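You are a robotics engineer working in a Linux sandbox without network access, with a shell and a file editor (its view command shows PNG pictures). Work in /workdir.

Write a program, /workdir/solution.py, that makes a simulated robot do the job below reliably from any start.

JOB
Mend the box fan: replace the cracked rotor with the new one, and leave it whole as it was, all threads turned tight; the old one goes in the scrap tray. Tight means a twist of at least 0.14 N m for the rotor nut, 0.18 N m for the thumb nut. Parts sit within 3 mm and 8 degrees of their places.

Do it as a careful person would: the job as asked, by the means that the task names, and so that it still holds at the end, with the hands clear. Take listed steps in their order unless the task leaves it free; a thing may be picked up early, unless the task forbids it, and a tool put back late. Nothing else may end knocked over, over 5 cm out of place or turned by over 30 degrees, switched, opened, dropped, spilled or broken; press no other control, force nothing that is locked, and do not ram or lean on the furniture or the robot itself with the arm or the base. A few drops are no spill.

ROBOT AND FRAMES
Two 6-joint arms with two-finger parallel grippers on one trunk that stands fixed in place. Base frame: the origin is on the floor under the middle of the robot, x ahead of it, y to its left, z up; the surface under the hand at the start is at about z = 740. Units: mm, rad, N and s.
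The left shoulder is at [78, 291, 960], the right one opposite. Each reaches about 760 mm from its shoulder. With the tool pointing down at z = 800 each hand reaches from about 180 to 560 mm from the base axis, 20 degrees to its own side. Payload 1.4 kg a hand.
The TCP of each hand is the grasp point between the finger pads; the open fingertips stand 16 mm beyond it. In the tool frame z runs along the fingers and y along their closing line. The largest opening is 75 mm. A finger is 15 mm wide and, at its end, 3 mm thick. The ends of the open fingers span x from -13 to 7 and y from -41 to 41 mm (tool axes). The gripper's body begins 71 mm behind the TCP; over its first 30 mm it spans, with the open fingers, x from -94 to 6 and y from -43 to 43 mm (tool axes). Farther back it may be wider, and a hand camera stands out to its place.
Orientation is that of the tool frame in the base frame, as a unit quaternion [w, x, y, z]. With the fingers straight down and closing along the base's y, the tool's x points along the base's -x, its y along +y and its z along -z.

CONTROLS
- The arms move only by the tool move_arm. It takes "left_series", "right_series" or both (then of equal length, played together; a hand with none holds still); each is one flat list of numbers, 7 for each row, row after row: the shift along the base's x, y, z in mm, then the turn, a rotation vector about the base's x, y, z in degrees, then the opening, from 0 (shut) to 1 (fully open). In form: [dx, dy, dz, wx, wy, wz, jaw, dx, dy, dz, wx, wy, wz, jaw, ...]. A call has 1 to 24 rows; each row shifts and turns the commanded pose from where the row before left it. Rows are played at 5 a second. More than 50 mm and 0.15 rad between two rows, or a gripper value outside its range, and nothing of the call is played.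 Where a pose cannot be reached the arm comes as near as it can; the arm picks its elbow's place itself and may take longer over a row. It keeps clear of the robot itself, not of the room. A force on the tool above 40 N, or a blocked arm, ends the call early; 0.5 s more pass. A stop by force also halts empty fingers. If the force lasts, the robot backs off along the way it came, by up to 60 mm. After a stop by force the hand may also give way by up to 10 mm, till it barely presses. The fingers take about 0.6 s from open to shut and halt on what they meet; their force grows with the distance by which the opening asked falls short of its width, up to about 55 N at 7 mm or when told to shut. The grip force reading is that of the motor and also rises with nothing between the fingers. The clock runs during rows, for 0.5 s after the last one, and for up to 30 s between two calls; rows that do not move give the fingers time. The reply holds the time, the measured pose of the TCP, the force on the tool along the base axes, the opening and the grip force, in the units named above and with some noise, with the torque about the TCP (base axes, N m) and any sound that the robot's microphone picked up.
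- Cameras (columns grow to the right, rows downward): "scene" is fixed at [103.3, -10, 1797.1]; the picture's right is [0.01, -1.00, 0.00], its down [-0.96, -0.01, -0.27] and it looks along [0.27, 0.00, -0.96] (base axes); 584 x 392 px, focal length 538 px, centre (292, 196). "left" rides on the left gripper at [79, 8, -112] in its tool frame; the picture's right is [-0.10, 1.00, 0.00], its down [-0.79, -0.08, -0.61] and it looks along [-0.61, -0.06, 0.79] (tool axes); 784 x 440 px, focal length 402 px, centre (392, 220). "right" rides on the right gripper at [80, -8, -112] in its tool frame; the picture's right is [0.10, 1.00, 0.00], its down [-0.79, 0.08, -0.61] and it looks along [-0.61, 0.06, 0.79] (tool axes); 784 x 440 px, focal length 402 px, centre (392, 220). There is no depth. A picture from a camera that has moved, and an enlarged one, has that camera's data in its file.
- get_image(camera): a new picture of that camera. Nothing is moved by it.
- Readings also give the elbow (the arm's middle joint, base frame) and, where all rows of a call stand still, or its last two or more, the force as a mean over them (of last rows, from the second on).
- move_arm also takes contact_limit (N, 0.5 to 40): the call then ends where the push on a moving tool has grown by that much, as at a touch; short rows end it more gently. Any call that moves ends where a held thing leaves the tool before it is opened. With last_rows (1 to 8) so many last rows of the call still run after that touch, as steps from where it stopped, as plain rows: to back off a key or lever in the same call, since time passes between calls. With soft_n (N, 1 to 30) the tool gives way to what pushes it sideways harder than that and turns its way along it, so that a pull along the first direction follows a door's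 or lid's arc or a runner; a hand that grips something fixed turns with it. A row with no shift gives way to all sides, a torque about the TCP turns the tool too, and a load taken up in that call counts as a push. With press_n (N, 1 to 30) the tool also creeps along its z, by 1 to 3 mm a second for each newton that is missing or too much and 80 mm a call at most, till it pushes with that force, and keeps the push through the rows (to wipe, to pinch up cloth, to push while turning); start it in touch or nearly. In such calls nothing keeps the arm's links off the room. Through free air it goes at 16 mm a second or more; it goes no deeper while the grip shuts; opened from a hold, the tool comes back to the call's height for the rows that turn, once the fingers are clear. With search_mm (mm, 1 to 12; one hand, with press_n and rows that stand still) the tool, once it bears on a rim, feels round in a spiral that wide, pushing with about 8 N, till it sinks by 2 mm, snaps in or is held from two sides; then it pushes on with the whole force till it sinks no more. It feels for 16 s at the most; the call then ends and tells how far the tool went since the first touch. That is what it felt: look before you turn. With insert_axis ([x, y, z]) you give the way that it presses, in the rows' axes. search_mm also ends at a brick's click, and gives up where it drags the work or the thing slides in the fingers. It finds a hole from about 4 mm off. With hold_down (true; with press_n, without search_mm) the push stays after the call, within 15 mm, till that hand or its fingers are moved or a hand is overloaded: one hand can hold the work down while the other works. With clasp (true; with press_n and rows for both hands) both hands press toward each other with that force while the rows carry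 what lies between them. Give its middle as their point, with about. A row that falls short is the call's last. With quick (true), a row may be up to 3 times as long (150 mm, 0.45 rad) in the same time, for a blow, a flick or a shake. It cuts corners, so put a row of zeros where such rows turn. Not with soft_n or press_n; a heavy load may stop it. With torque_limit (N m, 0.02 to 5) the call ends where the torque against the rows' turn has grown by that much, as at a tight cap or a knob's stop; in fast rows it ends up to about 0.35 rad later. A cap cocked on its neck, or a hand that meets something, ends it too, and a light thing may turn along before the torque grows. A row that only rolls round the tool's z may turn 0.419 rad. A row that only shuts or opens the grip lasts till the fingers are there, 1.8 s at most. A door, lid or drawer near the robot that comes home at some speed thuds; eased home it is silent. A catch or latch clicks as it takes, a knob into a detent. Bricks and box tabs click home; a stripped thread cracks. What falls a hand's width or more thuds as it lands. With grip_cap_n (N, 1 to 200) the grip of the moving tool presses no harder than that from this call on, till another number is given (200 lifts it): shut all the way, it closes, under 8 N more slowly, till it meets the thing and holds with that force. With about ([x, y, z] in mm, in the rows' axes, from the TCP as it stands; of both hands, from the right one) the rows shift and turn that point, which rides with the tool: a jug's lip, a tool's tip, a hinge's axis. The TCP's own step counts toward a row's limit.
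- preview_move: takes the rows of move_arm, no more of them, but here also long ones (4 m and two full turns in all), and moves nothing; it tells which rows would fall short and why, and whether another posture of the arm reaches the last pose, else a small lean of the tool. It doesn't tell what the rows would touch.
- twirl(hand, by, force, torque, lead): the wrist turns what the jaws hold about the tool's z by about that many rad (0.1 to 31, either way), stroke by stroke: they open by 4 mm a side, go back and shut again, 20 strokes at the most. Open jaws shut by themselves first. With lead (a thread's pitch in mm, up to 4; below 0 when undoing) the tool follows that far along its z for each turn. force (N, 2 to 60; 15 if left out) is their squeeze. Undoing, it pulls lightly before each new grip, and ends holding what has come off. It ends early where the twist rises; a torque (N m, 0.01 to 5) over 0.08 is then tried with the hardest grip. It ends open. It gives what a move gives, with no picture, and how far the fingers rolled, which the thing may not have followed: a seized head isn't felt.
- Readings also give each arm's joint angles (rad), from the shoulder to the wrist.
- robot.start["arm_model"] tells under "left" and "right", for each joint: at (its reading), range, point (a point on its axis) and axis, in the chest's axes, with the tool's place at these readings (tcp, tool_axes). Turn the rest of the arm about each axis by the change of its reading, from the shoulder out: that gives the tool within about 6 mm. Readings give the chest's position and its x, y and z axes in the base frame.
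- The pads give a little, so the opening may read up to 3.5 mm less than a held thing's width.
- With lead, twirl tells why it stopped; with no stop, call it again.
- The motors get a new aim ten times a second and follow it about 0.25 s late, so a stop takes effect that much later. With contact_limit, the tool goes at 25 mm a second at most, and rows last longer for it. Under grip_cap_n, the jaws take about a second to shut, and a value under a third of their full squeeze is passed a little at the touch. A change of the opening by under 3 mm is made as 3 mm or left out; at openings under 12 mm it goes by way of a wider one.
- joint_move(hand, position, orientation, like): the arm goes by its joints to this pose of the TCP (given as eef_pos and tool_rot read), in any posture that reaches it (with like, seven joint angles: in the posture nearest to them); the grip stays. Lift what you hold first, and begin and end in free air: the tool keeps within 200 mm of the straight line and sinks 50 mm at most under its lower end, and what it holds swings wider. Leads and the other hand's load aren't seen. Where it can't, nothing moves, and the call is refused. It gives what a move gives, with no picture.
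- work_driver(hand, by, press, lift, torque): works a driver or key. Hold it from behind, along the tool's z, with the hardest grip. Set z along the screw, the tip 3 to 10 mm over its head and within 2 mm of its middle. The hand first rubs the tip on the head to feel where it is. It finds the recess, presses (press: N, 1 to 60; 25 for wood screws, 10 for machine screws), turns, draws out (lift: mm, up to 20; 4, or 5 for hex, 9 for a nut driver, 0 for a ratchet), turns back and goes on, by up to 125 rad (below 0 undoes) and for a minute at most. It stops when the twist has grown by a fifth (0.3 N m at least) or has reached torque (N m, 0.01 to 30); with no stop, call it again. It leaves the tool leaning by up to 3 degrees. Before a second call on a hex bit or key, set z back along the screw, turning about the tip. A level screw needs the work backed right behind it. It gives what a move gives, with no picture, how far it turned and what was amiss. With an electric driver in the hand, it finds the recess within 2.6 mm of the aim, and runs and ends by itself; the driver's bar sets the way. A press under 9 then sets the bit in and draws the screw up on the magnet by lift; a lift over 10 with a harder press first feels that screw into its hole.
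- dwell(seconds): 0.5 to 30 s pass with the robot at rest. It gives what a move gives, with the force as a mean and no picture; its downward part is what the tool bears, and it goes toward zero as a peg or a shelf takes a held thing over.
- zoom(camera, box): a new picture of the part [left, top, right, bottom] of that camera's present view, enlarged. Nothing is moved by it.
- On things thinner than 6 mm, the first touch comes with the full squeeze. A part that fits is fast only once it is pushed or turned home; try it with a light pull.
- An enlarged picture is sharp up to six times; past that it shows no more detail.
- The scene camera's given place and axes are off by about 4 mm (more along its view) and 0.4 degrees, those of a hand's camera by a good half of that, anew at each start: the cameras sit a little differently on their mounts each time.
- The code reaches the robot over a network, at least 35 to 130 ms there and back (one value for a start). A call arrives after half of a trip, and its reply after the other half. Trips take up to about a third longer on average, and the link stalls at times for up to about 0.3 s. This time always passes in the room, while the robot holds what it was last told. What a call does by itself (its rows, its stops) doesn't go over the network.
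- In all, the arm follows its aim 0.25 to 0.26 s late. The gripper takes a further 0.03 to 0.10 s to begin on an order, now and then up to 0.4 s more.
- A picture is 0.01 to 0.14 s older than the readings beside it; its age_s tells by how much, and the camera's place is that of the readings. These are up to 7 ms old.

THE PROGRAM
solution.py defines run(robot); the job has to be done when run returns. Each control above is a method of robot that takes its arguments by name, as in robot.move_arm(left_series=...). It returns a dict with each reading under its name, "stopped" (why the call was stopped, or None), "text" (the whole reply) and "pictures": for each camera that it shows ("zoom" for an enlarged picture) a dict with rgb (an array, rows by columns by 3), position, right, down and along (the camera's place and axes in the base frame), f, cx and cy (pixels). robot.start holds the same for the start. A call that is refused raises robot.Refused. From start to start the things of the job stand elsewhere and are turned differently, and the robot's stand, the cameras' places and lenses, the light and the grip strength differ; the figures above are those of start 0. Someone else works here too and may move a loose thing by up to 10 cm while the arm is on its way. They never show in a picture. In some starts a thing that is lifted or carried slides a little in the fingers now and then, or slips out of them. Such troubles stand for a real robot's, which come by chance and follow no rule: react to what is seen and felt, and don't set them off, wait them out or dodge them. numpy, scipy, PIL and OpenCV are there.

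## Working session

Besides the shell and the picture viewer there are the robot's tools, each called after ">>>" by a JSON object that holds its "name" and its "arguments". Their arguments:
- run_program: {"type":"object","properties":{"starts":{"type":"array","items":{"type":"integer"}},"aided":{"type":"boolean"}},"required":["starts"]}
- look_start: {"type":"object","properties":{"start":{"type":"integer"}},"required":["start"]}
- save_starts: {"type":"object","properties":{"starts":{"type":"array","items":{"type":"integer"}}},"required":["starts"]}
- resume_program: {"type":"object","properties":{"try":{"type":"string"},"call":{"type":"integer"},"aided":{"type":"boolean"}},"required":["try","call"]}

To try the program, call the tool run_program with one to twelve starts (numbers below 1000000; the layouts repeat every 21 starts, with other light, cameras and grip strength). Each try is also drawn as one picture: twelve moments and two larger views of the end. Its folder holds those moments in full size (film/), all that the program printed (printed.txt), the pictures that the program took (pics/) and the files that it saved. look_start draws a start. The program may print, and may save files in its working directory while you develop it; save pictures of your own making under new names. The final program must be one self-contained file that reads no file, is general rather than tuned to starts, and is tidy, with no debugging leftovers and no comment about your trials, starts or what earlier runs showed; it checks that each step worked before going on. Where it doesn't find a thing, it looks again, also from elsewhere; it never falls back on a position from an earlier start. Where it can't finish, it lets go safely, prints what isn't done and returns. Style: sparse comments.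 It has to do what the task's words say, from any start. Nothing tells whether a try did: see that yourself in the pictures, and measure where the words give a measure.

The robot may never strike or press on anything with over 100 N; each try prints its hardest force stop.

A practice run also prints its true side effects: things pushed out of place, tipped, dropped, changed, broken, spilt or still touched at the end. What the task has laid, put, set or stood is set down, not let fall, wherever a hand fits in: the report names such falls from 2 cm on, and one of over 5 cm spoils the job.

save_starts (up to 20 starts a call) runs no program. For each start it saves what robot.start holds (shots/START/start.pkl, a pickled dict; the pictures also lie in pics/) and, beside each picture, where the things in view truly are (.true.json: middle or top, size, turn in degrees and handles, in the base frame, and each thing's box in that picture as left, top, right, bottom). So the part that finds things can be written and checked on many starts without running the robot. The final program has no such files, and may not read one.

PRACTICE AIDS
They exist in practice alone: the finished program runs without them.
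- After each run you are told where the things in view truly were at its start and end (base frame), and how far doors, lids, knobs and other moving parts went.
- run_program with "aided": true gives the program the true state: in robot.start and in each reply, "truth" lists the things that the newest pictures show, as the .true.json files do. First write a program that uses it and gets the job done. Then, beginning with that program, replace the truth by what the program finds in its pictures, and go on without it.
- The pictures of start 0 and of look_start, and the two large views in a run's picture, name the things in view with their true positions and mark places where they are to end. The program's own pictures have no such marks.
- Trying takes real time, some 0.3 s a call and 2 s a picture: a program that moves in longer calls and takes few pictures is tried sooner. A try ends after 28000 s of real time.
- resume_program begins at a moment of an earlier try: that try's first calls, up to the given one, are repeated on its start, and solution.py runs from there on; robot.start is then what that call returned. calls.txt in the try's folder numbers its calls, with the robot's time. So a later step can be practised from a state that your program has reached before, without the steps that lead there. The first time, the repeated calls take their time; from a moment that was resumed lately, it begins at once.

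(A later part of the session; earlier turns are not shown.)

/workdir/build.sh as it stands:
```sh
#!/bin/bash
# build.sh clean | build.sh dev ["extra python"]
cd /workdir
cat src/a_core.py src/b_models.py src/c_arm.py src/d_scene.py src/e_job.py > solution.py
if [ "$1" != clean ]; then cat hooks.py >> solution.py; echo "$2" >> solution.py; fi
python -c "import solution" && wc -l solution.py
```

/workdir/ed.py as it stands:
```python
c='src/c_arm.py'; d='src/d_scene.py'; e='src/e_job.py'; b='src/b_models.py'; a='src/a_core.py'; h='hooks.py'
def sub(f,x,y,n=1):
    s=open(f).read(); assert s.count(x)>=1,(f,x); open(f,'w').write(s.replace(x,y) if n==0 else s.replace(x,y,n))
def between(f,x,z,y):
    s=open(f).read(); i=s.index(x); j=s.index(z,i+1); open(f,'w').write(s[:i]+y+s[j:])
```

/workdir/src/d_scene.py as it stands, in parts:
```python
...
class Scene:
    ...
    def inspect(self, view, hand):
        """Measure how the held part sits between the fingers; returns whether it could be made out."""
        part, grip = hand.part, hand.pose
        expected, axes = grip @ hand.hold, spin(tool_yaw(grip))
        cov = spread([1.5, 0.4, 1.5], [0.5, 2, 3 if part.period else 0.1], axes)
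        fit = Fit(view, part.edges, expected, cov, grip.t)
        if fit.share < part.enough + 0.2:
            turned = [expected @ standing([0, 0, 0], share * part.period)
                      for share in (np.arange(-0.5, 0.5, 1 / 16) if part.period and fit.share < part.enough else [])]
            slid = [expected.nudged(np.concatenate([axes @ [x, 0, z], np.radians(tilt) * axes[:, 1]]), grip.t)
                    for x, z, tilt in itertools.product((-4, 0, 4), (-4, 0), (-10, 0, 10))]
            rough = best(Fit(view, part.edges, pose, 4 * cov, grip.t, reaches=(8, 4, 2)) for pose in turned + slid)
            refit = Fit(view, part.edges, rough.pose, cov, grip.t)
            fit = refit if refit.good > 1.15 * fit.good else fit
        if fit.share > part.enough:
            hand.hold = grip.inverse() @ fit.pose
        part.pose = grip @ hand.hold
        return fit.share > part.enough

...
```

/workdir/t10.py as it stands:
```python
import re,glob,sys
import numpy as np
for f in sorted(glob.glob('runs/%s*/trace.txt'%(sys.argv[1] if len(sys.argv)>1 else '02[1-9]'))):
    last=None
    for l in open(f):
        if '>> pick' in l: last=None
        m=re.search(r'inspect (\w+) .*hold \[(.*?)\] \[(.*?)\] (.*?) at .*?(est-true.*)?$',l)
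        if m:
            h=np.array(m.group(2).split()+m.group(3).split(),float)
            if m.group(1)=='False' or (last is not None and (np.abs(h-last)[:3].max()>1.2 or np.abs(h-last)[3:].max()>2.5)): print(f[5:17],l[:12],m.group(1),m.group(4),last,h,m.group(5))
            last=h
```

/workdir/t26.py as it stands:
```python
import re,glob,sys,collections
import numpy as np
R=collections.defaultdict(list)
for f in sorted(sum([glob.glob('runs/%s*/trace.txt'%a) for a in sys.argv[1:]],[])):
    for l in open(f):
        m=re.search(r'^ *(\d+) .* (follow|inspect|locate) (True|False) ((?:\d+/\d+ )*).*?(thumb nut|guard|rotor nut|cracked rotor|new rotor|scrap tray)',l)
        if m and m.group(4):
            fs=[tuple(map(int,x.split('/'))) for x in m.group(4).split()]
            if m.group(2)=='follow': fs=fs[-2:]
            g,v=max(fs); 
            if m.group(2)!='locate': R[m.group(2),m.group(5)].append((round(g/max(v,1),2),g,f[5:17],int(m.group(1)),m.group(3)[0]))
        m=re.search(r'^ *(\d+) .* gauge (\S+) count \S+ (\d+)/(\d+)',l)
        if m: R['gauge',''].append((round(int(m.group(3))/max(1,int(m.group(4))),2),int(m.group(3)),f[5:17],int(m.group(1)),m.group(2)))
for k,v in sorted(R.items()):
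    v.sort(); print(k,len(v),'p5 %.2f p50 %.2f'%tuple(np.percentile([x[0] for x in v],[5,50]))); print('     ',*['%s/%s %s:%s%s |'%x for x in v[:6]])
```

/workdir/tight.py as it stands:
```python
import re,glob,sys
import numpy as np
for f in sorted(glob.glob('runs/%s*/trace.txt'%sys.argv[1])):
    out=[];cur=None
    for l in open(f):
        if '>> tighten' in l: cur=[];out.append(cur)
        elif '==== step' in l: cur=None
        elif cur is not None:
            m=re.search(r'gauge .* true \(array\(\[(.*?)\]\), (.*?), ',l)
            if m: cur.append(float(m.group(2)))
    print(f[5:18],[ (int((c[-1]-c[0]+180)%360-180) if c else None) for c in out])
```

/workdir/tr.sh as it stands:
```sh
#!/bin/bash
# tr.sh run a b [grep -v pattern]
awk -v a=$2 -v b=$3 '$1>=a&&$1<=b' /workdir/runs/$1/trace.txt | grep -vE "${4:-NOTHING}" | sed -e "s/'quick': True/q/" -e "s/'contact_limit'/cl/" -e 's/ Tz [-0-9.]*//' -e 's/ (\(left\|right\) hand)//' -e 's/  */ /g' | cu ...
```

>>> {"name": "run_program", "arguments": {"starts": [210,211,212,213,214,215,216,217,218,219,220,221], "aided": true}}

```text
start 210: the program ran to its end; ended at 1432 s after 856 calls; force stops 0; side effects: none; picture: runs/035_start210/film.png
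truly, at the start (base frame, mm): new rotor middle [364.0, 324.0, 751.0], turned -42.0 degrees; wire guard middle [358.0, 10.0, 807.0], turned -90.0 degrees; rotor nut middle [358.0, 10.0, 792.0], turned -90.0 degrees; thumb nut middle [301.0, 67.0, 813.0], turned -90.0 degrees; thumb nut middle [415.0, 67.0, 813.0], turned -90.0 degrees; thumb nut middle [301.0, -47.0, 813.0], turned -90.0 degrees; thumb nut middle [415.0, -47.0, 813.0], turned -90.0 degrees; cracked rotor middle [358.0, 10.0, 773.0], turned -90.0 degrees; scrap tray top [418.0, -290.0, 744.0], turned -90.0 degrees; box fan case middle [358.0, 10.0, 781.0], turned -90.0 degrees; scrap tray middle [418.0, -290.0, 757.0], turned -90.0 degrees; box fan leaflet middle [663.0, 91.0, 873.0], turned -76.0 degrees
truly, at the end (base frame, mm): new rotor middle [357.0, 10.0, 773.0], turned -86.0 degrees; wire guard middle [357.0, 9.0, 807.0], turned -90.0 degrees; rotor nut middle [357.0, 9.0, 792.0], turned -78.0 degrees; thumb nut middle [300.0, 66.0, 813.0], turned -110.0 degrees; thumb nut middle [414.0, 67.0, 813.0], turned -111.0 degrees; thumb nut middle [301.0, -48.0, 813.0], turned -110.0 degrees; thumb nut middle [415.0, -47.0, 813.0], turned -104.0 degrees; cracked rotor middle [418.0, -295.0, 755.0], turned -134.0 degrees; scrap tray top [418.0, -290.0, 744.0], turned -90.0 degrees; scrap tray middle [418.0, -290.0, 757.0], turned -90.0 degrees; box fan case middle [357.0, 9.0, 781.0], turned -90.0 degrees
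The fan is mended.
calls 856 t 1432.0 real 1795

start 211: the program ran to its end; ended at 1512 s after 935 calls; force stops 0; side effects: none; picture: runs/035_start211/film.png
truly, at the start (base frame, mm): new rotor middle [418.0, 445.0, 751.0], turned -68.0 degrees; wire guard middle [458.0, 110.0, 807.0], turned -90.0 degrees; rotor nut middle [458.0, 110.0, 792.0], turned -90.0 degrees; thumb nut middle [401.0, 167.0, 813.0], turned -90.0 degrees; thumb nut middle [515.0, 167.0, 813.0], turned -90.0 degrees; thumb nut middle [401.0, 53.0, 813.0], turned -90.0 degrees; thumb nut middle [515.0, 53.0, 813.0], turned -90.0 degrees; cracked rotor middle [458.0, 110.0, 773.0], turned -90.0 degrees; scrap tray top [518.0, -190.0, 744.0], turned -90.0 degrees; box fan case middle [458.0, 110.0, 781.0], turned -90.0 degrees; scrap tray middle [518.0, -190.0, 757.0], turned -90.0 degrees
truly, at the end (base frame, mm): new rotor middle [457.0, 110.0, 773.0], turned -116.0 degrees; wire guard middle [458.0, 110.0, 807.0], turned -90.0 degrees; rotor nut middle [457.0, 110.0, 792.0], turned -82.0 degrees; thumb nut middle [400.0, 167.0, 813.0], turned -108.0 degrees; thumb nut middle [514.0, 167.0, 813.0], turned -108.0 degrees; thumb nut middle [401.0, 53.0, 813.0], turned 142.0 degrees; thumb nut middle [515.0, 53.0, 813.0], turned 8.0 degrees; cracked rotor middle [521.0, -189.0, 755.0], turned -121.0 degrees; scrap tray top [518.0, -190.0, 744.0], turned -90.0 degrees; scrap tray middle [518.0, -190.0, 757.0], turned -90.0 degrees; box fan case middle [457.0, 110.0, 781.0], turned -90.0 degrees
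  [call 659, t 1063, step 12] Trouble: the third thumb nut is not where it was
The fan is mended.
calls 935 t 1512.3 real 1901

start 212: the program ran to its end; ended at 1474 s after 903 calls; force stops 0; side effects: none; picture: runs/035_start212/film.png
truly, at the start (base frame, mm): new rotor middle [368.0, 110.0, 751.0], turned -25.0 degrees; wire guard middle [458.0, -90.0, 807.0], turned -90.0 degrees; rotor nut middle [458.0, -90.0, 792.0], turned -90.0 degrees; thumb nut middle [401.0, -33.0, 813.0], turned -90.0 degrees; thumb nut middle [515.0, -33.0, 813.0], turned -90.0 degrees; thumb nut middle [401.0, -147.0, 813.0], turned -90.0 degrees; thumb nut middle [515.0, -147.0, 813.0], turned -90.0 degrees; cracked rotor middle [458.0, -90.0, 773.0], turned -90.0 degrees; scrap tray top [518.0, -390.0, 744.0], turned -90.0 degrees; box fan case middle [458.0, -90.0, 781.0], turned -90.0 degrees; scrap tray middle [518.0, -390.0, 757.0], turned -90.0 degrees
truly, at the end (base frame, mm): new rotor middle [458.0, -90.0, 773.0], turned -38.0 degrees; wire guard middle [458.0, -90.0, 807.0], turned -90.0 degrees; rotor nut middle [458.0, -90.0, 792.0], turned -80.0 degrees; thumb nut middle [402.0, -33.0, 813.0], turned -106.0 degrees; thumb nut middle [515.0, -34.0, 813.0], turned -124.0 degrees; thumb nut middle [401.0, -147.0, 813.0], turned -110.0 degrees; thumb nut middle [515.0, -148.0, 813.0], turned -152.0 degrees; cracked rotor middle [519.0, -389.0, 755.0], turned -128.0 degrees; scrap tray top [518.0, -390.0, 744.0], turned -90.0 degrees; scrap tray middle [518.0, -390.0, 757.0], turned -90.0 degrees; box fan case middle [458.0, -90.0, 781.0], turned -90.0 degrees
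The fan is mended.
calls 903 t 1474.1 real 1856

start 213: the program ran to its end; ended at 1384 s after 858 calls; force stops 0; side effects: none; picture: runs/035_start213/film.png
truly, at the start (base frame, mm): new rotor middle [481.0, 230.0, 751.0], turned -29.0 degrees; wire guard middle [408.0, 10.0, 807.0], turned -90.0 degrees; rotor nut middle [408.0, 10.0, 792.0], turned -90.0 degrees; thumb nut middle [351.0, 67.0, 813.0], turned -90.0 degrees; thumb nut middle [465.0, 67.0, 813.0], turned -90.0 degrees; thumb nut middle [351.0, -47.0, 813.0], turned -90.0 degrees; thumb nut middle [465.0, -47.0, 813.0], turned -90.0 degrees; cracked rotor middle [408.0, 10.0, 773.0], turned -90.0 degrees; scrap tray top [468.0, -290.0, 744.0], turned -90.0 degrees; box fan case middle [408.0, 10.0, 781.0], turned -90.0 degrees; scrap tray middle [468.0, -290.0, 757.0], turned -90.0 degrees; box fan leaflet middle [709.0, -99.0, 873.0], turned -82.0 degrees
truly, at the end (base frame, mm): new rotor middle [408.0, 10.0, 773.0], turned -60.0 degrees; wire guard middle [407.0, 10.0, 807.0], turned -90.0 degrees; rotor nut middle [407.0, 10.0, 792.0], turned -82.0 degrees; thumb nut middle [351.0, 67.0, 813.0], turned -112.0 degrees; thumb nut middle [465.0, 66.0, 813.0], turned -115.0 degrees; thumb nut middle [350.0, -47.0, 813.0], turned -59.0 degrees; thumb nut middle [464.0, -48.0, 813.0], turned -112.0 degrees; cracked rotor middle [469.0, -290.0, 755.0], turned -129.0 degrees; scrap tray top [468.0, -290.0, 744.0], turned -90.0 degrees; scrap tray middle [468.0, -290.0, 757.0], turned -90.0 degrees; box fan case middle [407.0, 10.0, 781.0], turned -90.0 degrees
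  [call 616, t 991, step 12] Trouble: the third thumb nut is not where it was
The fan is mended.
calls 858 t 1384.2 real 1708

start 214: the program ran to its end; ended at 1558 s after 926 calls; force stops 0; side effects: none; picture: runs/035_start214/film.png
truly, at the start (base frame, mm): new rotor middle [509.0, 155.0, 751.0], turned 42.0 degrees; wire guard middle [458.0, -40.0, 807.0], turned -90.0 degrees; rotor nut middle [458.0, -40.0, 792.0], turned -90.0 degrees; thumb nut middle [401.0, 17.0, 813.0], turned -90.0 degrees; thumb nut middle [515.0, 17.0, 813.0], turned -90.0 degrees; thumb nut middle [401.0, -97.0, 813.0], turned -90.0 degrees; thumb nut middle [515.0, -97.0, 813.0], turned -90.0 degrees; cracked rotor middle [458.0, -40.0, 773.0], turned -90.0 degrees; scrap tray top [518.0, -340.0, 744.0], turned -90.0 degrees; box fan case middle [458.0, -40.0, 781.0], turned -90.0 degrees; scrap tray middle [518.0, -340.0, 757.0], turned -90.0 degrees
truly, at the end (base frame, mm): new rotor middle [457.0, -41.0, 773.0], turned 20.0 degrees; wire guard middle [457.0, -40.0, 807.0], turned -90.0 degrees; rotor nut middle [457.0, -41.0, 792.0], turned -80.0 degrees; thumb nut middle [400.0, 16.0, 813.0], turned -111.0 degrees; thumb nut middle [514.0, 16.0, 813.0], turned 154.0 degrees; thumb nut middle [400.0, -98.0, 813.0], turned -120.0 degrees; thumb nut middle [514.0, -98.0, 813.0], turned -112.0 degrees; cracked rotor middle [519.0, -339.0, 755.0], turned -132.0 degrees; scrap tray top [518.0, -340.0, 744.0], turned -90.0 degrees; scrap tray middle [518.0, -340.0, 757.0], turned -90.0 degrees; box fan case middle [457.0, -41.0, 781.0], turned -90.0 degrees
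  [call 221, t 402, step 3] Trouble: something is in the way of the third thumb nut
The fan is mended.
calls 926 t 1558.1 real 1873

start 215: the program ran to its end; ended at 1427 s after 845 calls; force stops 0; side effects: none; picture: runs/035_start215/film.png
truly, at the start (base frame, mm): new rotor middle [416.0, 127.0, 751.0], turned 66.0 degrees; wire guard middle [408.0, -40.0, 807.0], turned -90.0 degrees; rotor nut middle [408.0, -40.0, 792.0], turned -90.0 degrees; thumb nut middle [351.0, 17.0, 813.0], turned -90.0 degrees; thumb nut middle [465.0, 17.0, 813.0], turned -90.0 degrees; thumb nut middle [351.0, -97.0, 813.0], turned -90.0 degrees; thumb nut middle [465.0, -97.0, 813.0], turned -90.0 degrees; cracked rotor middle [408.0, -40.0, 773.0], turned -90.0 degrees; scrap tray top [468.0, -340.0, 744.0], turned -90.0 degrees; box fan case middle [408.0, -40.0, 781.0], turned -90.0 degrees; scrap tray middle [468.0, -340.0, 757.0], turned -90.0 degrees
truly, at the end (base frame, mm): new rotor middle [407.0, -41.0, 773.0], turned 48.0 degrees; wire guard middle [407.0, -40.0, 807.0], turned -90.0 degrees; rotor nut middle [408.0, -41.0, 792.0], turned -76.0 degrees; thumb nut middle [350.0, 16.0, 813.0], turned -108.0 degrees; thumb nut middle [464.0, 17.0, 813.0], turned -137.0 degrees; thumb nut middle [351.0, -98.0, 813.0], turned -105.0 degrees; thumb nut middle [465.0, -97.0, 813.0], turned -108.0 degrees; cracked rotor middle [469.0, -341.0, 755.0], turned -129.0 degrees; scrap tray top [468.0, -340.0, 744.0], turned -90.0 degrees; scrap tray middle [468.0, -340.0, 757.0], turned -90.0 degrees; box fan case middle [408.0, -41.0, 781.0], turned -90.0 degrees
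The fan is mended.
calls 845 t 1426.8 real 1744

start 216: the program ran to its end; ended at 1486 s after 915 calls; force stops 0; side effects: none; picture: runs/035_start216/film.png
truly, at the start (base frame, mm): new rotor middle [302.0, 187.0, 751.0], turned 84.0 degrees; wire guard middle [358.0, -40.0, 807.0], turned -90.0 degrees; rotor nut middle [358.0, -40.0, 792.0], turned -90.0 degrees; thumb nut middle [301.0, 17.0, 813.0], turned -90.0 degrees; thumb nut middle [415.0, 17.0, 813.0], turned -90.0 degrees; thumb nut middle [301.0, -97.0, 813.0], turned -90.0 degrees; thumb nut middle [415.0, -97.0, 813.0], turned -90.0 degrees; cracked rotor middle [358.0, -40.0, 773.0], turned -90.0 degrees; scrap tray top [418.0, -340.0, 744.0], turned -90.0 degrees; box fan case middle [358.0, -40.0, 781.0], turned -90.0 degrees; scrap tray middle [418.0, -340.0, 757.0], turned -90.0 degrees; box fan leaflet middle [623.0, 3.0, 873.0], turned -92.0 degrees
truly, at the end (base frame, mm): new rotor middle [358.0, -41.0, 773.0], turned 58.0 degrees; wire guard middle [358.0, -40.0, 807.0], turned -90.0 degrees; rotor nut middle [357.0, -41.0, 792.0], turned -74.0 degrees; thumb nut middle [301.0, 17.0, 813.0], turned -110.0 degrees; thumb nut middle [415.0, 16.0, 813.0], turned -106.0 degrees; thumb nut middle [300.0, -97.0, 813.0], turned -105.0 degrees; thumb nut middle [414.0, -98.0, 813.0], turned -156.0 degrees; cracked rotor middle [418.0, -340.0, 755.0], turned -139.0 degrees; scrap tray top [418.0, -340.0, 744.0], turned -90.0 degrees; scrap tray middle [418.0, -340.0, 757.0], turned -90.0 degrees; box fan case middle [357.0, -41.0, 781.0], turned -90.0 degrees
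  [call 819, t 1330, step 14] Trouble: the fourth thumb nut is not where it was
The fan is mended.
calls 915 t 1485.7 real 1785

start 217: the program ran to its end; ended at 1591 s after 929 calls; force stops 0; side effects: none; picture: runs/035_start217/film.png
truly, at the start (base frame, mm): new rotor middle [327.0, 175.0, 751.0], turned 84.0 degrees; wire guard middle [458.0, 10.0, 807.0], turned -90.0 degrees; rotor nut middle [458.0, 10.0, 792.0], turned -90.0 degrees; thumb nut middle [401.0, 67.0, 813.0], turned -90.0 degrees; thumb nut middle [515.0, 67.0, 813.0], turned -90.0 degrees; thumb nut middle [401.0, -47.0, 813.0], turned -90.0 degrees; thumb nut middle [515.0, -47.0, 813.0], turned -90.0 degrees; cracked rotor middle [458.0, 10.0, 773.0], turned -90.0 degrees; scrap tray top [518.0, -290.0, 744.0], turned -90.0 degrees; box fan case middle [458.0, 10.0, 781.0], turned -90.0 degrees; scrap tray middle [518.0, -290.0, 757.0], turned -90.0 degrees; box fan leaflet middle [717.0, 123.0, 873.0], turned -103.0 degrees
truly, at the end (base frame, mm): new rotor middle [458.0, 10.0, 773.0], turned 87.0 degrees; wire guard middle [457.0, 9.0, 807.0], turned -89.0 degrees; rotor nut middle [458.0, 10.0, 792.0], turned 77.0 degrees; thumb nut middle [400.0, 66.0, 813.0], turned -70.0 degrees; thumb nut middle [514.0, 67.0, 813.0], turned -102.0 degrees; thumb nut middle [401.0, -48.0, 813.0], turned -108.0 degrees; thumb nut middle [515.0, -47.0, 813.0], turned 116.0 degrees; cracked rotor middle [520.0, -290.0, 755.0], turned -142.0 degrees; scrap tray top [518.0, -290.0, 744.0], turned -90.0 degrees; scrap tray middle [518.0, -290.0, 757.0], turned -90.0 degrees; box fan case middle [458.0, 10.0, 781.0], turned -90.0 degrees
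  [call 737, t 1272, step 13] Trouble: the second thumb nut is not where it was
The fan is mended.
calls 929 t 1591.1 real 1983

start 218: the program ran to its end; ended at 1402 s after 848 calls; force stops 0; side effects: none; picture: runs/035_start218/film.png
truly, at the start (base frame, mm): new rotor middle [370.0, 128.0, 751.0], turned -102.0 degrees; wire guard middle [358.0, -90.0, 807.0], turned -90.0 degrees; rotor nut middle [358.0, -90.0, 792.0], turned -90.0 degrees; thumb nut middle [301.0, -33.0, 813.0], turned -90.0 degrees; thumb nut middle [415.0, -33.0, 813.0], turned -90.0 degrees; thumb nut middle [301.0, -147.0, 813.0], turned -90.0 degrees; thumb nut middle [415.0, -147.0, 813.0], turned -90.0 degrees; cracked rotor middle [358.0, -90.0, 773.0], turned -90.0 degrees; scrap tray top [418.0, -390.0, 744.0], turned -90.0 degrees; scrap tray middle [418.0, -390.0, 757.0], turned -90.0 degrees; box fan case middle [358.0, -90.0, 781.0], turned -90.0 degrees; box fan leaflet middle [629.0, 19.0, 873.0], turned -86.0 degrees
truly, at the end (base frame, mm): new rotor middle [357.0, -90.0, 773.0], turned -125.0 degrees; wire guard middle [358.0, -90.0, 807.0], turned -90.0 degrees; rotor nut middle [357.0, -91.0, 792.0], turned -102.0 degrees; thumb nut middle [300.0, -34.0, 813.0], turned -63.0 degrees; thumb nut middle [414.0, -33.0, 813.0], turned -102.0 degrees; thumb nut middle [301.0, -148.0, 813.0], turned -106.0 degrees; thumb nut middle [415.0, -147.0, 813.0], turned -112.0 degrees; cracked rotor middle [418.0, -390.0, 755.0], turned -136.0 degrees; scrap tray top [418.0, -390.0, 744.0], turned -90.0 degrees; scrap tray middle [418.0, -390.0, 757.0], turned -90.0 degrees; box fan case middle [357.0, -91.0, 781.0], turned -90.0 degrees
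  [call 680, t 1124, step 13] Trouble: the second thumb nut is not where it was
The fan is mended.
calls 848 t 1401.7 real 1730

start 219: the program ran to its end; ended at 1446 s after 853 calls; force stops 0; side effects: none; picture: runs/035_start219/film.png
truly, at the start (base frame, mm): new rotor middle [394.0, 146.0, 751.0], turned 110.0 degrees; wire guard middle [358.0, -40.0, 807.0], turned -90.0 degrees; rotor nut middle [358.0, -40.0, 792.0], turned -90.0 degrees; thumb nut middle [301.0, 17.0, 813.0], turned -90.0 degrees; thumb nut middle [415.0, 17.0, 813.0], turned -90.0 degrees; thumb nut middle [301.0, -97.0, 813.0], turned -90.0 degrees; thumb nut middle [415.0, -97.0, 813.0], turned -90.0 degrees; cracked rotor middle [358.0, -40.0, 773.0], turned -90.0 degrees; scrap tray top [418.0, -340.0, 744.0], turned -90.0 degrees; box fan case middle [358.0, -40.0, 781.0], turned -90.0 degrees; scrap tray middle [418.0, -340.0, 757.0], turned -90.0 degrees; box fan leaflet middle [675.0, -164.0, 873.0], turned -96.0 degrees
truly, at the end (base frame, mm): new rotor middle [358.0, -40.0, 773.0], turned 86.0 degrees; wire guard middle [357.0, -40.0, 807.0], turned -90.0 degrees; rotor nut middle [358.0, -41.0, 792.0], turned -79.0 degrees; thumb nut middle [301.0, 17.0, 813.0], turned -106.0 degrees; thumb nut middle [415.0, 16.0, 813.0], turned -106.0 degrees; thumb nut middle [300.0, -97.0, 813.0], turned -106.0 degrees; thumb nut middle [414.0, -98.0, 813.0], turned -109.0 degrees; cracked rotor middle [419.0, -339.0, 755.0], turned -136.0 degrees; scrap tray top [418.0, -340.0, 744.0], turned -90.0 degrees; scrap tray middle [418.0, -340.0, 757.0], turned -90.0 degrees; box fan case middle [358.0, -41.0, 781.0], turned -90.0 degrees; box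 fan leaflet middle [675.0, -164.0, 873.0], turned -96.0 degrees
The fan is mended.
calls 853 t 1445.6 real 1735

start 220: the program ran to its end; ended at 1447 s after 905 calls; force stops 0; side effects: none; picture: runs/035_start220/film.png
truly, at the start (base frame, mm): new rotor middle [425.0, 189.0, 751.0], turned 64.0 degrees; wire guard middle [358.0, 10.0, 807.0], turned -90.0 degrees; rotor nut middle [358.0, 10.0, 792.0], turned -90.0 degrees; thumb nut middle [301.0, 67.0, 813.0], turned -90.0 degrees; thumb nut middle [415.0, 67.0, 813.0], turned -90.0 degrees; thumb nut middle [301.0, -47.0, 813.0], turned -90.0 degrees; thumb nut middle [415.0, -47.0, 813.0], turned -90.0 degrees; cracked rotor middle [358.0, 10.0, 773.0], turned -90.0 degrees; scrap tray top [418.0, -290.0, 744.0], turned -90.0 degrees; box fan case middle [358.0, 10.0, 781.0], turned -90.0 degrees; scrap tray middle [418.0, -290.0, 757.0], turned -90.0 degrees; box fan leaflet middle [674.0, -60.0, 873.0], turned -97.0 degrees
truly, at the end (base frame, mm): new rotor middle [357.0, 10.0, 773.0], turned 38.0 degrees; wire guard middle [358.0, 10.0, 807.0], turned -89.0 degrees; rotor nut middle [358.0, 10.0, 792.0], turned -77.0 degrees; thumb nut middle [300.0, 66.0, 813.0], turned -107.0 degrees; thumb nut middle [414.0, 67.0, 813.0], turned -121.0 degrees; thumb nut middle [301.0, -48.0, 813.0], turned -105.0 degrees; thumb nut middle [415.0, -47.0, 813.0], turned -106.0 degrees; cracked rotor middle [420.0, -290.0, 755.0], turned -134.0 degrees; scrap tray top [418.0, -290.0, 744.0], turned -90.0 degrees; scrap tray middle [418.0, -290.0, 757.0], turned -90.0 degrees; box fan case middle [358.0, 10.0, 781.0], turned -90.0 degrees
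  [call 542, t 888, step 11] Trouble: the first thumb nut is not where it was
The fan is mended.
calls 905 t 1447.4 real 1781

start 221: the program ran to its end; ended at 1458 s after 913 calls; force stops 0; side effects: none; picture: runs/035_start221/film.png
truly, at the start (base frame, mm): new rotor middle [610.0, 287.0, 751.0], turned -78.0 degrees; wire guard middle [458.0, 10.0, 807.0], turned -90.0 degrees; rotor nut middle [458.0, 10.0, 792.0], turned -90.0 degrees; thumb nut middle [401.0, 67.0, 813.0], turned -90.0 degrees; thumb nut middle [515.0, 67.0, 813.0], turned -90.0 degrees; thumb nut middle [401.0, -47.0, 813.0], turned -90.0 degrees; thumb nut middle [515.0, -47.0, 813.0], turned -90.0 degrees; cracked rotor middle [458.0, 10.0, 773.0], turned -90.0 degrees; scrap tray top [518.0, -290.0, 744.0], turned -90.0 degrees; box fan case middle [458.0, 10.0, 781.0], turned -90.0 degrees; scrap tray middle [518.0, -290.0, 757.0], turned -90.0 degrees
truly, at the end (base frame, mm): new rotor middle [458.0, 10.0, 773.0], turned -113.0 degrees; wire guard middle [458.0, 9.0, 807.0], turned -89.0 degrees; rotor nut middle [458.0, 10.0, 792.0], turned -81.0 degrees; thumb nut middle [400.0, 66.0, 813.0], turned -107.0 degrees; thumb nut middle [514.0, 67.0, 813.0], turned 13.0 degrees; thumb nut middle [401.0, -48.0, 813.0], turned -103.0 degrees; thumb nut middle [515.0, -47.0, 813.0], turned 147.0 degrees; cracked rotor middle [521.0, -290.0, 755.0], turned -125.0 degrees; scrap tray top [518.0, -290.0, 744.0], turned -90.0 degrees; scrap tray middle [518.0, -290.0, 757.0], turned -90.0 degrees; box fan case middle [458.0, 10.0, 781.0], turned -90.0 degrees
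The fan is mended.
calls 913 t 1457.7 real 1801
```

```bash
cd /workdir && python tight.py 035; python tight.py 033; W=220 ./tr.sh 035_start214 205 232
```

```text
035_start210/ [-1, -27, -28, -27, -27]
035_start211/ [-1, -25, -24, -27, -44]
035_start212/ [-1, -25, -27, -29, -26]
035_start213/ [-1, -27, -25, -29, -27]
035_start214/ [-2, -25, -25, -30, -32]
035_start215/ [-1, -25, -25, -27, -26]
035_start216/ [0, -27, -25, -31, -25]
035_start217/ [0, -27, -26, -28, -28]
035_start218/ [-1, -26, -26, -28, -28]
035_start219/ [-1, -28, -26, -28, -27]
035_start220/ [0, -26, -26, -28, -27]
035_start221/ [-2, -28, -25, -29, -25]
033_start105/ [1, -26, -29, -28, -25]
033_start106/ [-3, -27, -26, -28, -43]
033_start107/ [-1, -25, -26, -28, -27]
033_start109/ [-1, -26, -25, -29, -27]
033_start110/ [0, -33, -24, -29, -28]
033_start111/ [0, -27, -26, -28, -27]
033_start112/ [-1, -27, -25, -28, -28]
033_start116/ [-1, -29, -26, -29, -25]
033_start117/ [-1, -27, -24, -29, -28]
033_start120/ [-1, -27, -26, -28, -28]
033_start121/ [-1, -27, -25, -29, -27]
033_start122/ [-1, -27, -24, -27, -26]
 205 384.2 mv r 1 [ 1.5 -1. 1.2 0.3 -0.1 -0.1] jaw 35 F [ 0.3 -0.4 -1.5] gap 35.2 0.0 
 206 385.9 mv r 2 [0. 0. 0. 0. 0. 0.] jaw 20 F [0. 0.6 0.1] gap 24.0 30.1 
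 206 385.9 >> draw_off right
 207 387.1 mv r 2 [-0.1 -0.1 5.7 0. 0.1 -0.1] jaw 20 {cl: 15.0} F [ 0.2 0.2 -2.2] gap 24.0 29.5 
 209 388.2 look r at [-56.7 -57.4 87. ] yaw 45 True 169/202 169/202 166/203 innov [ 0.4 -0.6 -0. ] [-0.1 -0.1 -0.2]
 210 390.5 mv r 2 [-0.3 0.6 6.1 0.1 0.1 0.2] jaw 20 {cl: 15.0} F [-0.3 -0.1 -0.9] gap 24.0 29.6 
 212 391.6 look r at [-56.6 -57.6 94. ] yaw 45 True 170/202 innov [ 0.6 -0.8 -0.1] [-0.1 -0. -0.1]
 212 391.6 inspect True 32/35 hold [0.4 0.1 0.8] [-0.4 0.1] third thumb nut at [-56.3 -57.2 80.8] yaw 0.1 tilt 0.4 | est-true [ 0.6 -0.2 -0.2] yaw -80.0 tilt 0
 212 391.6 >> park right
 213 393.0 mv r 1 [-0.6 0.1 27.2 -0.2 0. 0.3] jaw 20 F [-0.5 0.2 -2.8] gap 24.0 29.6 
 214 395.0 mv r 6 [ 1.3 -97.5 -54.3 0.5 0.6 -28.9] jaw 20 {'quick': False} F [-0.2 0.1 2.4] gap 24.0 29.8 
 216 396.2 look r at [ -56. -152.8 69.6] yaw 16 True 131/155 133/155 126/154 innov [0.4 0.6 0.9] [ 0.2 -0.2 0. ]
 216 396.2 inspect True 35/35 hold [0.2 0.1 1. ] [-0.7 -0.1] third thumb nut at [ -55.7 -152.6 56.6] yaw -28.6 tilt 0.7 | est-true [ 0.2 -0.6 0.6] yaw -109.0 tilt 1
 216 396.2 >> set_down right [ 400. -202.5 740. ] 16.0
 217 397.5 mv r 1 [ 0.3 -0.6 -44.2 -0.2 0.6 -0.2] jaw 20 F [-0.5 0.7 4.1] gap 25.0 0.4 
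 219 398.6 look r at [ -56.3 -152.8 25.9] yaw 16 True 58/64 innov [ 0.4 -0.5 -0.1] [ 0. -0. 0.]
 219 398.6 inspect False 6/33 7/37 15/41 hold [0.2 0.1 1. ] [-0.2 -0.1] third thumb nut at [ -56. -152.5 12.9] yaw -28.8 tilt 0.2 | est-true [-1.1 -0.6 12.9] yaw -120.0 tilt 2
 220 400.6 mv r 8 [ 0.3 -0.8 -22.8 -0.1 0.1 -0. ] jaw 20 {cl: 10.0} F [-3. -0.3 1. ] gap 23.4 26.0 ["stopped in row 3: the force on the tool changed by as much as was asked; the commanded pose now lies on the row's line,
 221 401.9 mv r 8 [ -0.2 -0.2 -22.5 -0.2 0.1 0.1] jaw 20 {cl: 10.0} F [-0.4 -0.4 3. ] gap 23.4 26.2 ["stopped in row 3: the force on the tool changed by as much as was asked; the commanded pose now lies on the row's line
 221 401.9 !! TROUBLE something is in the way of the third thumb nut
 221 401.9 >> recover
 222 402.7 mv l 1 [0. 0. 0. 0. 0. 0.] jaw 42 F [ 0.4 -0.4 0.1] gap 42.2 0.0 
 223 404.0 mv l 2 [-0.7 0.2 0.2 -0. 0.1 0.2] jaw 52 F [ 1.1 -0.5 -0.1] gap 52.2 0.1 
 224 404.8 mv r 1 [0. 0. 0. 0. 0. 0.] jaw 20 F [-0.7 0.3 2.1] gap 23.4 26.1 
 225 406.1 mv r 3 [-0.7 -0.2 96.4 -0. 0.1 -0. ] jaw 20 F [ 0.6 0.6 -2.4] gap 23.4 25.6 
 225 406.1 >> take_off third thumb nut
 225 406.1 >> park right
 226 407.8 mv r 4 [-70.2 25.8 -54.3 -0.2 0.1 8.5] jaw 20 {'quick': False} F [-0.4 -0.8 1.7] gap 23.4 25.5 
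 228 408.9 look r at [-127.9 -129.1 67.4] yaw 25 True 80/97 innov [-0.6 0.2 -0.2] [-0. 0.1 0. ]
 228 408.9 inspect True 4/35 5/37 23/40 hold [-4.3 -0.3 -4.2] [0.6 0.2] third thumb nut at [-131.8 -131.3 49.2] yaw -20.0 tilt 0.6 | est-true [-4.7 -3.2 7.2] yaw -111.0 tilt 1
 228 408.9 >> set_down right [ 330. -177.5 740. ] 24.4
 229 410.4 mv r 1 [ 5.3 2.5 -37.2 0.3 -0.4 -0.2] jaw 20 F [0.1 0.1 2. ] gap 23.4 25.6 
 231 411.6 look r at [-121.9 -126.9 30.5] yaw 24 False 31/35 innov [-0.2 -0. 0. ] [-0.1 0.1 -0.1]
 231 411.6 inspect True 15/41 13/46 35/45 hold [-0.1 -0.1 -9.9] [0.7 0.2] third thumb nut at [-122.1 -127.2 6.6] yaw -20.4 tilt 0.7 | est-true [-1. -2.1 2.6] yaw -111.0 tilt 0
 232 413.6 mv r 6 [ -4.1 -1.3 -16.6 0.4 -0.6 0. ] jaw 20 {cl: 10.0} F [-2.5 -0.9 2.3] gap 23.4 25.9 ["stopped in row 4: the force on the tool changed by as much as was asked; the commanded pose now lies on the row's line
```

```bash
cd /workdir; cat runs/035_*/trace.txt runs/033_*/trace.txt | grep "  mv " | grep -o "\[['\"].*" | sed -e 's/[0-9.]\+/N/g' | sort | uniq -c | sort -rn | cut -c1-260 | head -20; python t10.py 035 | cut -c1-200 | head -40; python t26.py 035 2>&1 | tail -20
```

```text
    214 ["stopped in row N (left hand): the force on the tool changed by as much as was asked; the commanded pose now lies on the row's line, as far along as the tool got"]
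    178 ["stopped in row N (right hand): the force on the tool changed by as much as was asked; the commanded pose now lies on the row's line, as far along as the tool got"]
    124 ['stopped in row N (left hand): the torque grew by the amount asked; the commanded pose is now the measured one']
    118 ['stopped in row N (right hand): the torque grew by the amount asked; the commanded pose is now the measured one']
035_start210  376  676.9  True cracked rotor [1.  0.1 2.3 0.  0.1] [ 1.3  0.1  2.2 13.8 -0.6] est-true [-1.7 -1.2  2.1] yaw -133.0 tilt 14
035_start210  379  680.6  True cracked rotor [ 1.3  0.1  2.2 13.8 -0.6] [ 0.9  0.1  2.4  0.  -0. ] est-true [-0.7 -1.7  2.8] yaw -134.0 tilt 0
035_start211  394  690.5  True cracked rotor [-1.2 -0.   1.1  0.5  0.2] [-0.9 -0.   1.8 24.1 -0.3] est-true [-2.9 -0.8  2.8] yaw -118.0 tilt 25
035_start211  397  694.3  True cracked rotor [-0.9 -0.   1.8 24.1 -0.3] [-1.5 -0.   1.3  0.5  0.1] est-true [-1.6 -1.9  2.1] yaw -121.0 tilt 0
035_start212  391  688.1  True cracked rotor [ 0.3 -0.1  1.4  0.4  0.2] [ 0.5 -0.   1.6 14.4 -0.4] est-true [-2.6 -1.6  1.4] yaw -127.0 tilt 15
035_start212  394  691.7  True cracked rotor [ 0.5 -0.   1.6 14.4 -0.4] [-0.  -0.   1.8  0.1  0. ] est-true [-2.6 -2.1  2.2] yaw -128.0 tilt 0
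035_start212  446  748.3  False new rotor [ 0.1  0.4  0.6  0.1 -0.2] [ 0.1  0.4  0.6 -0.   0. ] est-true [-0.3  1.4  0.7] yaw -38.0 tilt 0
035_start213  377  650.3  True cracked rotor [ 0.2 -0.   1.4  0.2 -0.3] [ 0.4  0.   1.5 14.5 -0.1] est-true [-1.2  1.1  1.9] yaw -128.0 tilt 15
035_start213  380  653.6  True cracked rotor [ 0.4  0.   1.5 14.5 -0.1] [ 0.   0.   1.6  0.1 -0.2] est-true [-0.4 -0.4  1.9] yaw -129.0 tilt 1
035_start214  219  398.6  False third thumb nut [ 0.2  0.1  1.  -0.7 -0.1] [ 0.2  0.1  1.  -0.2 -0.1] est-true [-1.1 -0.6 12.9] yaw -120.0 tilt 2
035_start214  228  408.9  True third thumb nut [ 0.2  0.1  1.  -0.2 -0.1] [-4.3 -0.3 -4.2  0.6  0.2] est-true [-4.7 -3.2  7.2] yaw -111.0 tilt 1
035_start214  231  411.6  True third thumb nut [-4.3 -0.3 -4.2  0.6  0.2] [-0.1 -0.1 -9.9  0.7  0.2] est-true [-1.  -2.1  2.6] yaw -111.0 tilt 0
035_start214  402  719.4  True cracked rotor [-1.   0.1  1.1  0.1  0. ] [-1.1  0.1  2.  15.  -0.6] est-true [-0.3 -1.7  1.5] yaw -131.0 tilt 15
035_start214  405  723.1  True cracked rotor [-1.1  0.1  2.  15.  -0.6] [-1.8  0.1  1.8  0.2 -0.2] est-true [-0.  -1.1  1.6] yaw -132.0 tilt 0
035_start214  491  820.3  True rotor nut [-0.5 -0.1  1.2  0.1 -0.2] [ 1.1  0.3 -0.  -1.1  0. ] est-true [ 0.3  0.4 -1.1] yaw -78.0 tilt 0
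035_start215  374  671.2  True cracked rotor [ 1.  -0.   1.1  0.2 -0. ] [ 0.8 -0.   1.4 14.6  0.1] est-true [-1.1  0.7  1.4] yaw -128.0 tilt 14
035_start215  377  674.7  True cracked rotor [ 0.8 -0.   1.4 14.6  0.1] [ 0.4 -0.1  1.6  0.1 -0.2] est-true [-1.4  0.4  1.3] yaw -129.0 tilt 0
035_start216  385  685.3  True cracked rotor [ 0.1 -0.   0.1  0.5 -0.3] [-0.1  0.1  0.5 14.4 -0.5] est-true [ 0.2 -2.6  3.4] yaw -138.0 tilt 14
035_start216  388  689.0  True cracked rotor [-0.1  0.1  0.5 14.4 -0.5] [-0.2  0.   0.4  0.3  0. ] est-true [ 1.6 -2.2  4.5] yaw -139.0 tilt 0
035_start217  415  759.4  True cracked rotor [-1.1 -0.  -0.7  0.4  0.1] [-1.6 -0.   0.1 14.3 -0. ] est-true [-0.8  0.6  2.1] yaw -141.0 tilt 15
035_start217  418  763.1  True cracked rotor [-1.6 -0.   0.1 14.3 -0. ] [-1.6 -0.1 -0.2  0.4  0.1] est-true [-1.9  0.2  2.4] yaw -141.0 tilt 1
035_start218  369  652.3  True cracked rotor [-0.3 -0.1  0.9  0.4  0.1] [-0.2  0.   1.3 14.8  0.1] est-true [-3.1  0.4 -0.8] yaw -135.0 tilt 14
035_start218  372  655.7  True cracked rotor [-0.2  0.   1.3 14.8  0.1] [-0.5  0.   1.2  0.3 -0.2] est-true [-3.7 -0.4 -0.6] yaw -136.0 tilt 1
035_start219  374  681.6  True cracked rotor [ 0.3  0.1  1.   0.3 -0. ] [ 0.2  0.1  1.4 14.6 -0.9] est-true [-0.6 -1.2  2.1] yaw -135.0 tilt 15
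035_start219  377  685.5  True cracked rotor [ 0.2  0.1  1.4 14.6 -0.9] [-0.1  0.1  1.3  0.1  0.1] est-true [-1.3 -1.8  2.5] yaw -136.0 tilt 0
035_start220  374  665.4  True cracked rotor [ 0.3  0.   1.5  0.5 -0.1] [ 0.4  0.1  1.7 14.3 -0.2] est-true [ 2.2 -0.2  1.8] yaw -133.0 tilt 14
035_start220  377  668.7  True cracked rotor [ 0.4  0.1  1.7 14.3 -0.2] [ 0.1  0.1  1.7  0.2 -0.2] est-true [1.5 0.1 1.6] yaw -134.0 tilt 1
035_start221  396  682.2  True cracked rotor [0.4 0.  1.6 0.7 0.1] [ 0.5  0.1  1.7 14.8  0.4] est-true [-0.5  1.   2.2] yaw -124.0 tilt 15
035_start221  399  685.6  True cracked rotor [ 0.5  0.1  1.7 14.8  0.4] [ 0.1  0.1  1.8  0.2 -0. ] est-true [-0.7  0.1  2.2] yaw -125.0 tilt 1
('follow', 'new rotor') 119 p5 0.00 p50 0.79
      0.0/0 035_start210:30F | 0.0/0 035_start210:33F | 0.0/0 035_start211:23F | 0.0/0 035_start211:30F | 0.0/0 035_start211:33F | 0.0/0 035_start212:30F |
('follow', 'rotor nut') 36 p5 0.81 p50 0.92
      0.77/58 035_start216:456T | 0.8/59 035_start211:451T | 0.81/60 035_start216:448T | 0.83/62 035_start215:444T | 0.85/64 035_start211:459T | 0.85/64 035_start217:469T |
('follow', 'scrap tray') 72 p5 0.00 p50 0.82
      0.0/0 035_start213:17F | 0.0/0 035_start213:20F | 0.0/0 035_start219:17F | 0.0/0 035_start219:20F | 0.0/0 035_start220:17F | 0.0/0 035_start220:20F |
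('follow', 'thumb nut') 150 p5 0.67 p50 0.86
      0.0/0 035_start211:659F | 0.0/0 035_start213:616F | 0.0/0 035_start216:819F | 0.0/0 035_start217:737F | 0.0/0 035_start218:680F | 0.0/0 035_start220:542F |
('gauge', '') 706 p5 0.68 p50 0.84
      0.49/37 035_start218:488None | 0.52/39 035_start212:5142.82 | 0.52/39 035_start218:4930.02 | 0.53/40 035_start216:3395.99 | 0.55/41 035_start212:524-0.09 | 0.56/42 035_start218:497-0.23 |
('inspect', 'cracked rotor') 48 p5 0.56 p50 0.61
      0.53/104 035_start211:390T | 0.53/104 035_start211:394T | 0.56/106 035_start212:391T | 0.56/109 035_start213:373T | 0.57/106 035_start221:392T | 0.57/108 035_start212:387T |
('inspect', 'guard') 106 p5 0.68 p50 0.75
      0.62/221 035_start212:561T | 0.65/221 035_start214:566T | 0.65/231 035_start212:558T | 0.66/232 035_start212:550T | 0.67/236 035_start212:553T | 0.68/232 035_start216:541T |
('inspect', 'new rotor') 76 p5 0.49 p50 0.63
      0.44/85 035_start212:446F | 0.48/93 035_start212:431T | 0.48/94 035_start212:424T | 0.48/94 035_start212:427T | 0.49/92 035_start221:443T | 0.49/96 035_start212:434T |
('inspect', 'rotor nut') 110 p5 0.87 p50 0.95
      0.82/33 035_start214:471T | 0.84/31 035_start216:466T | 0.85/33 035_start212:358T | 0.86/32 035_start211:367T | 0.86/32 035_start216:355T | 0.87/33 035_start215:452T |
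('inspect', 'thumb nut') 437 p5 0.83 p50 0.97
      0.37/15 035_start214:219F | 0.57/23 035_start214:228T | 0.71/25 035_start218:552T | 0.76/26 035_start212:776T | 0.76/26 035_start218:727T | 0.77/27 035_start217:782T |
```

View /workdir/runs/035_start211/film.png

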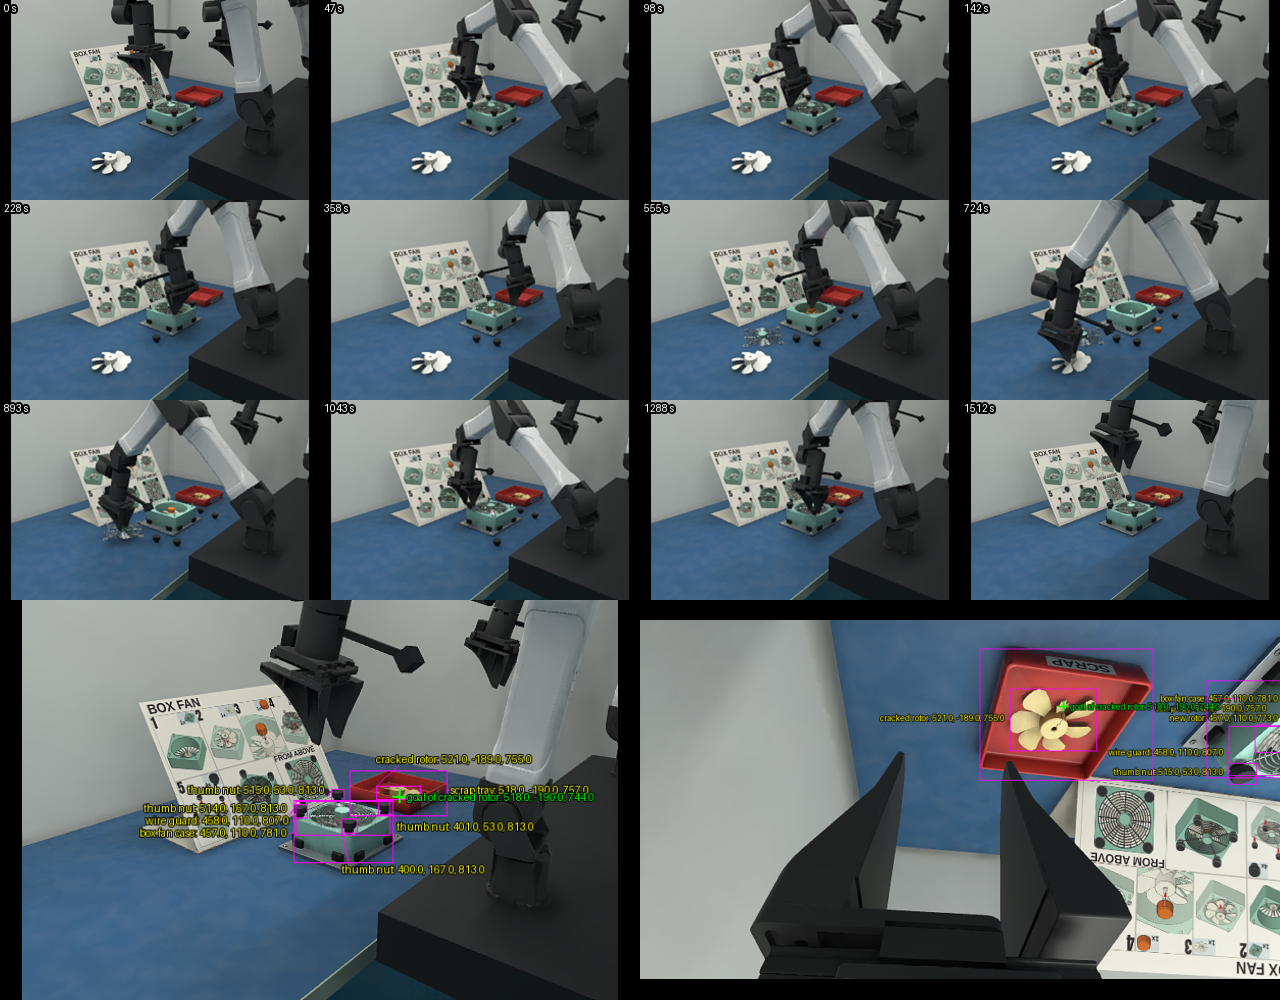

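```bash
cd /workdir && python - <<'EOF'
from ed import *
sub(d,"itertools.product((-4, 0, 4), (-4, 0), (-10, 0, 10))","itertools.product((-4, 0, 4), (-9, -4, 0), (-10, 0, 10))")
EOF
./build.sh dev
```

```text
1910 solution.py
```

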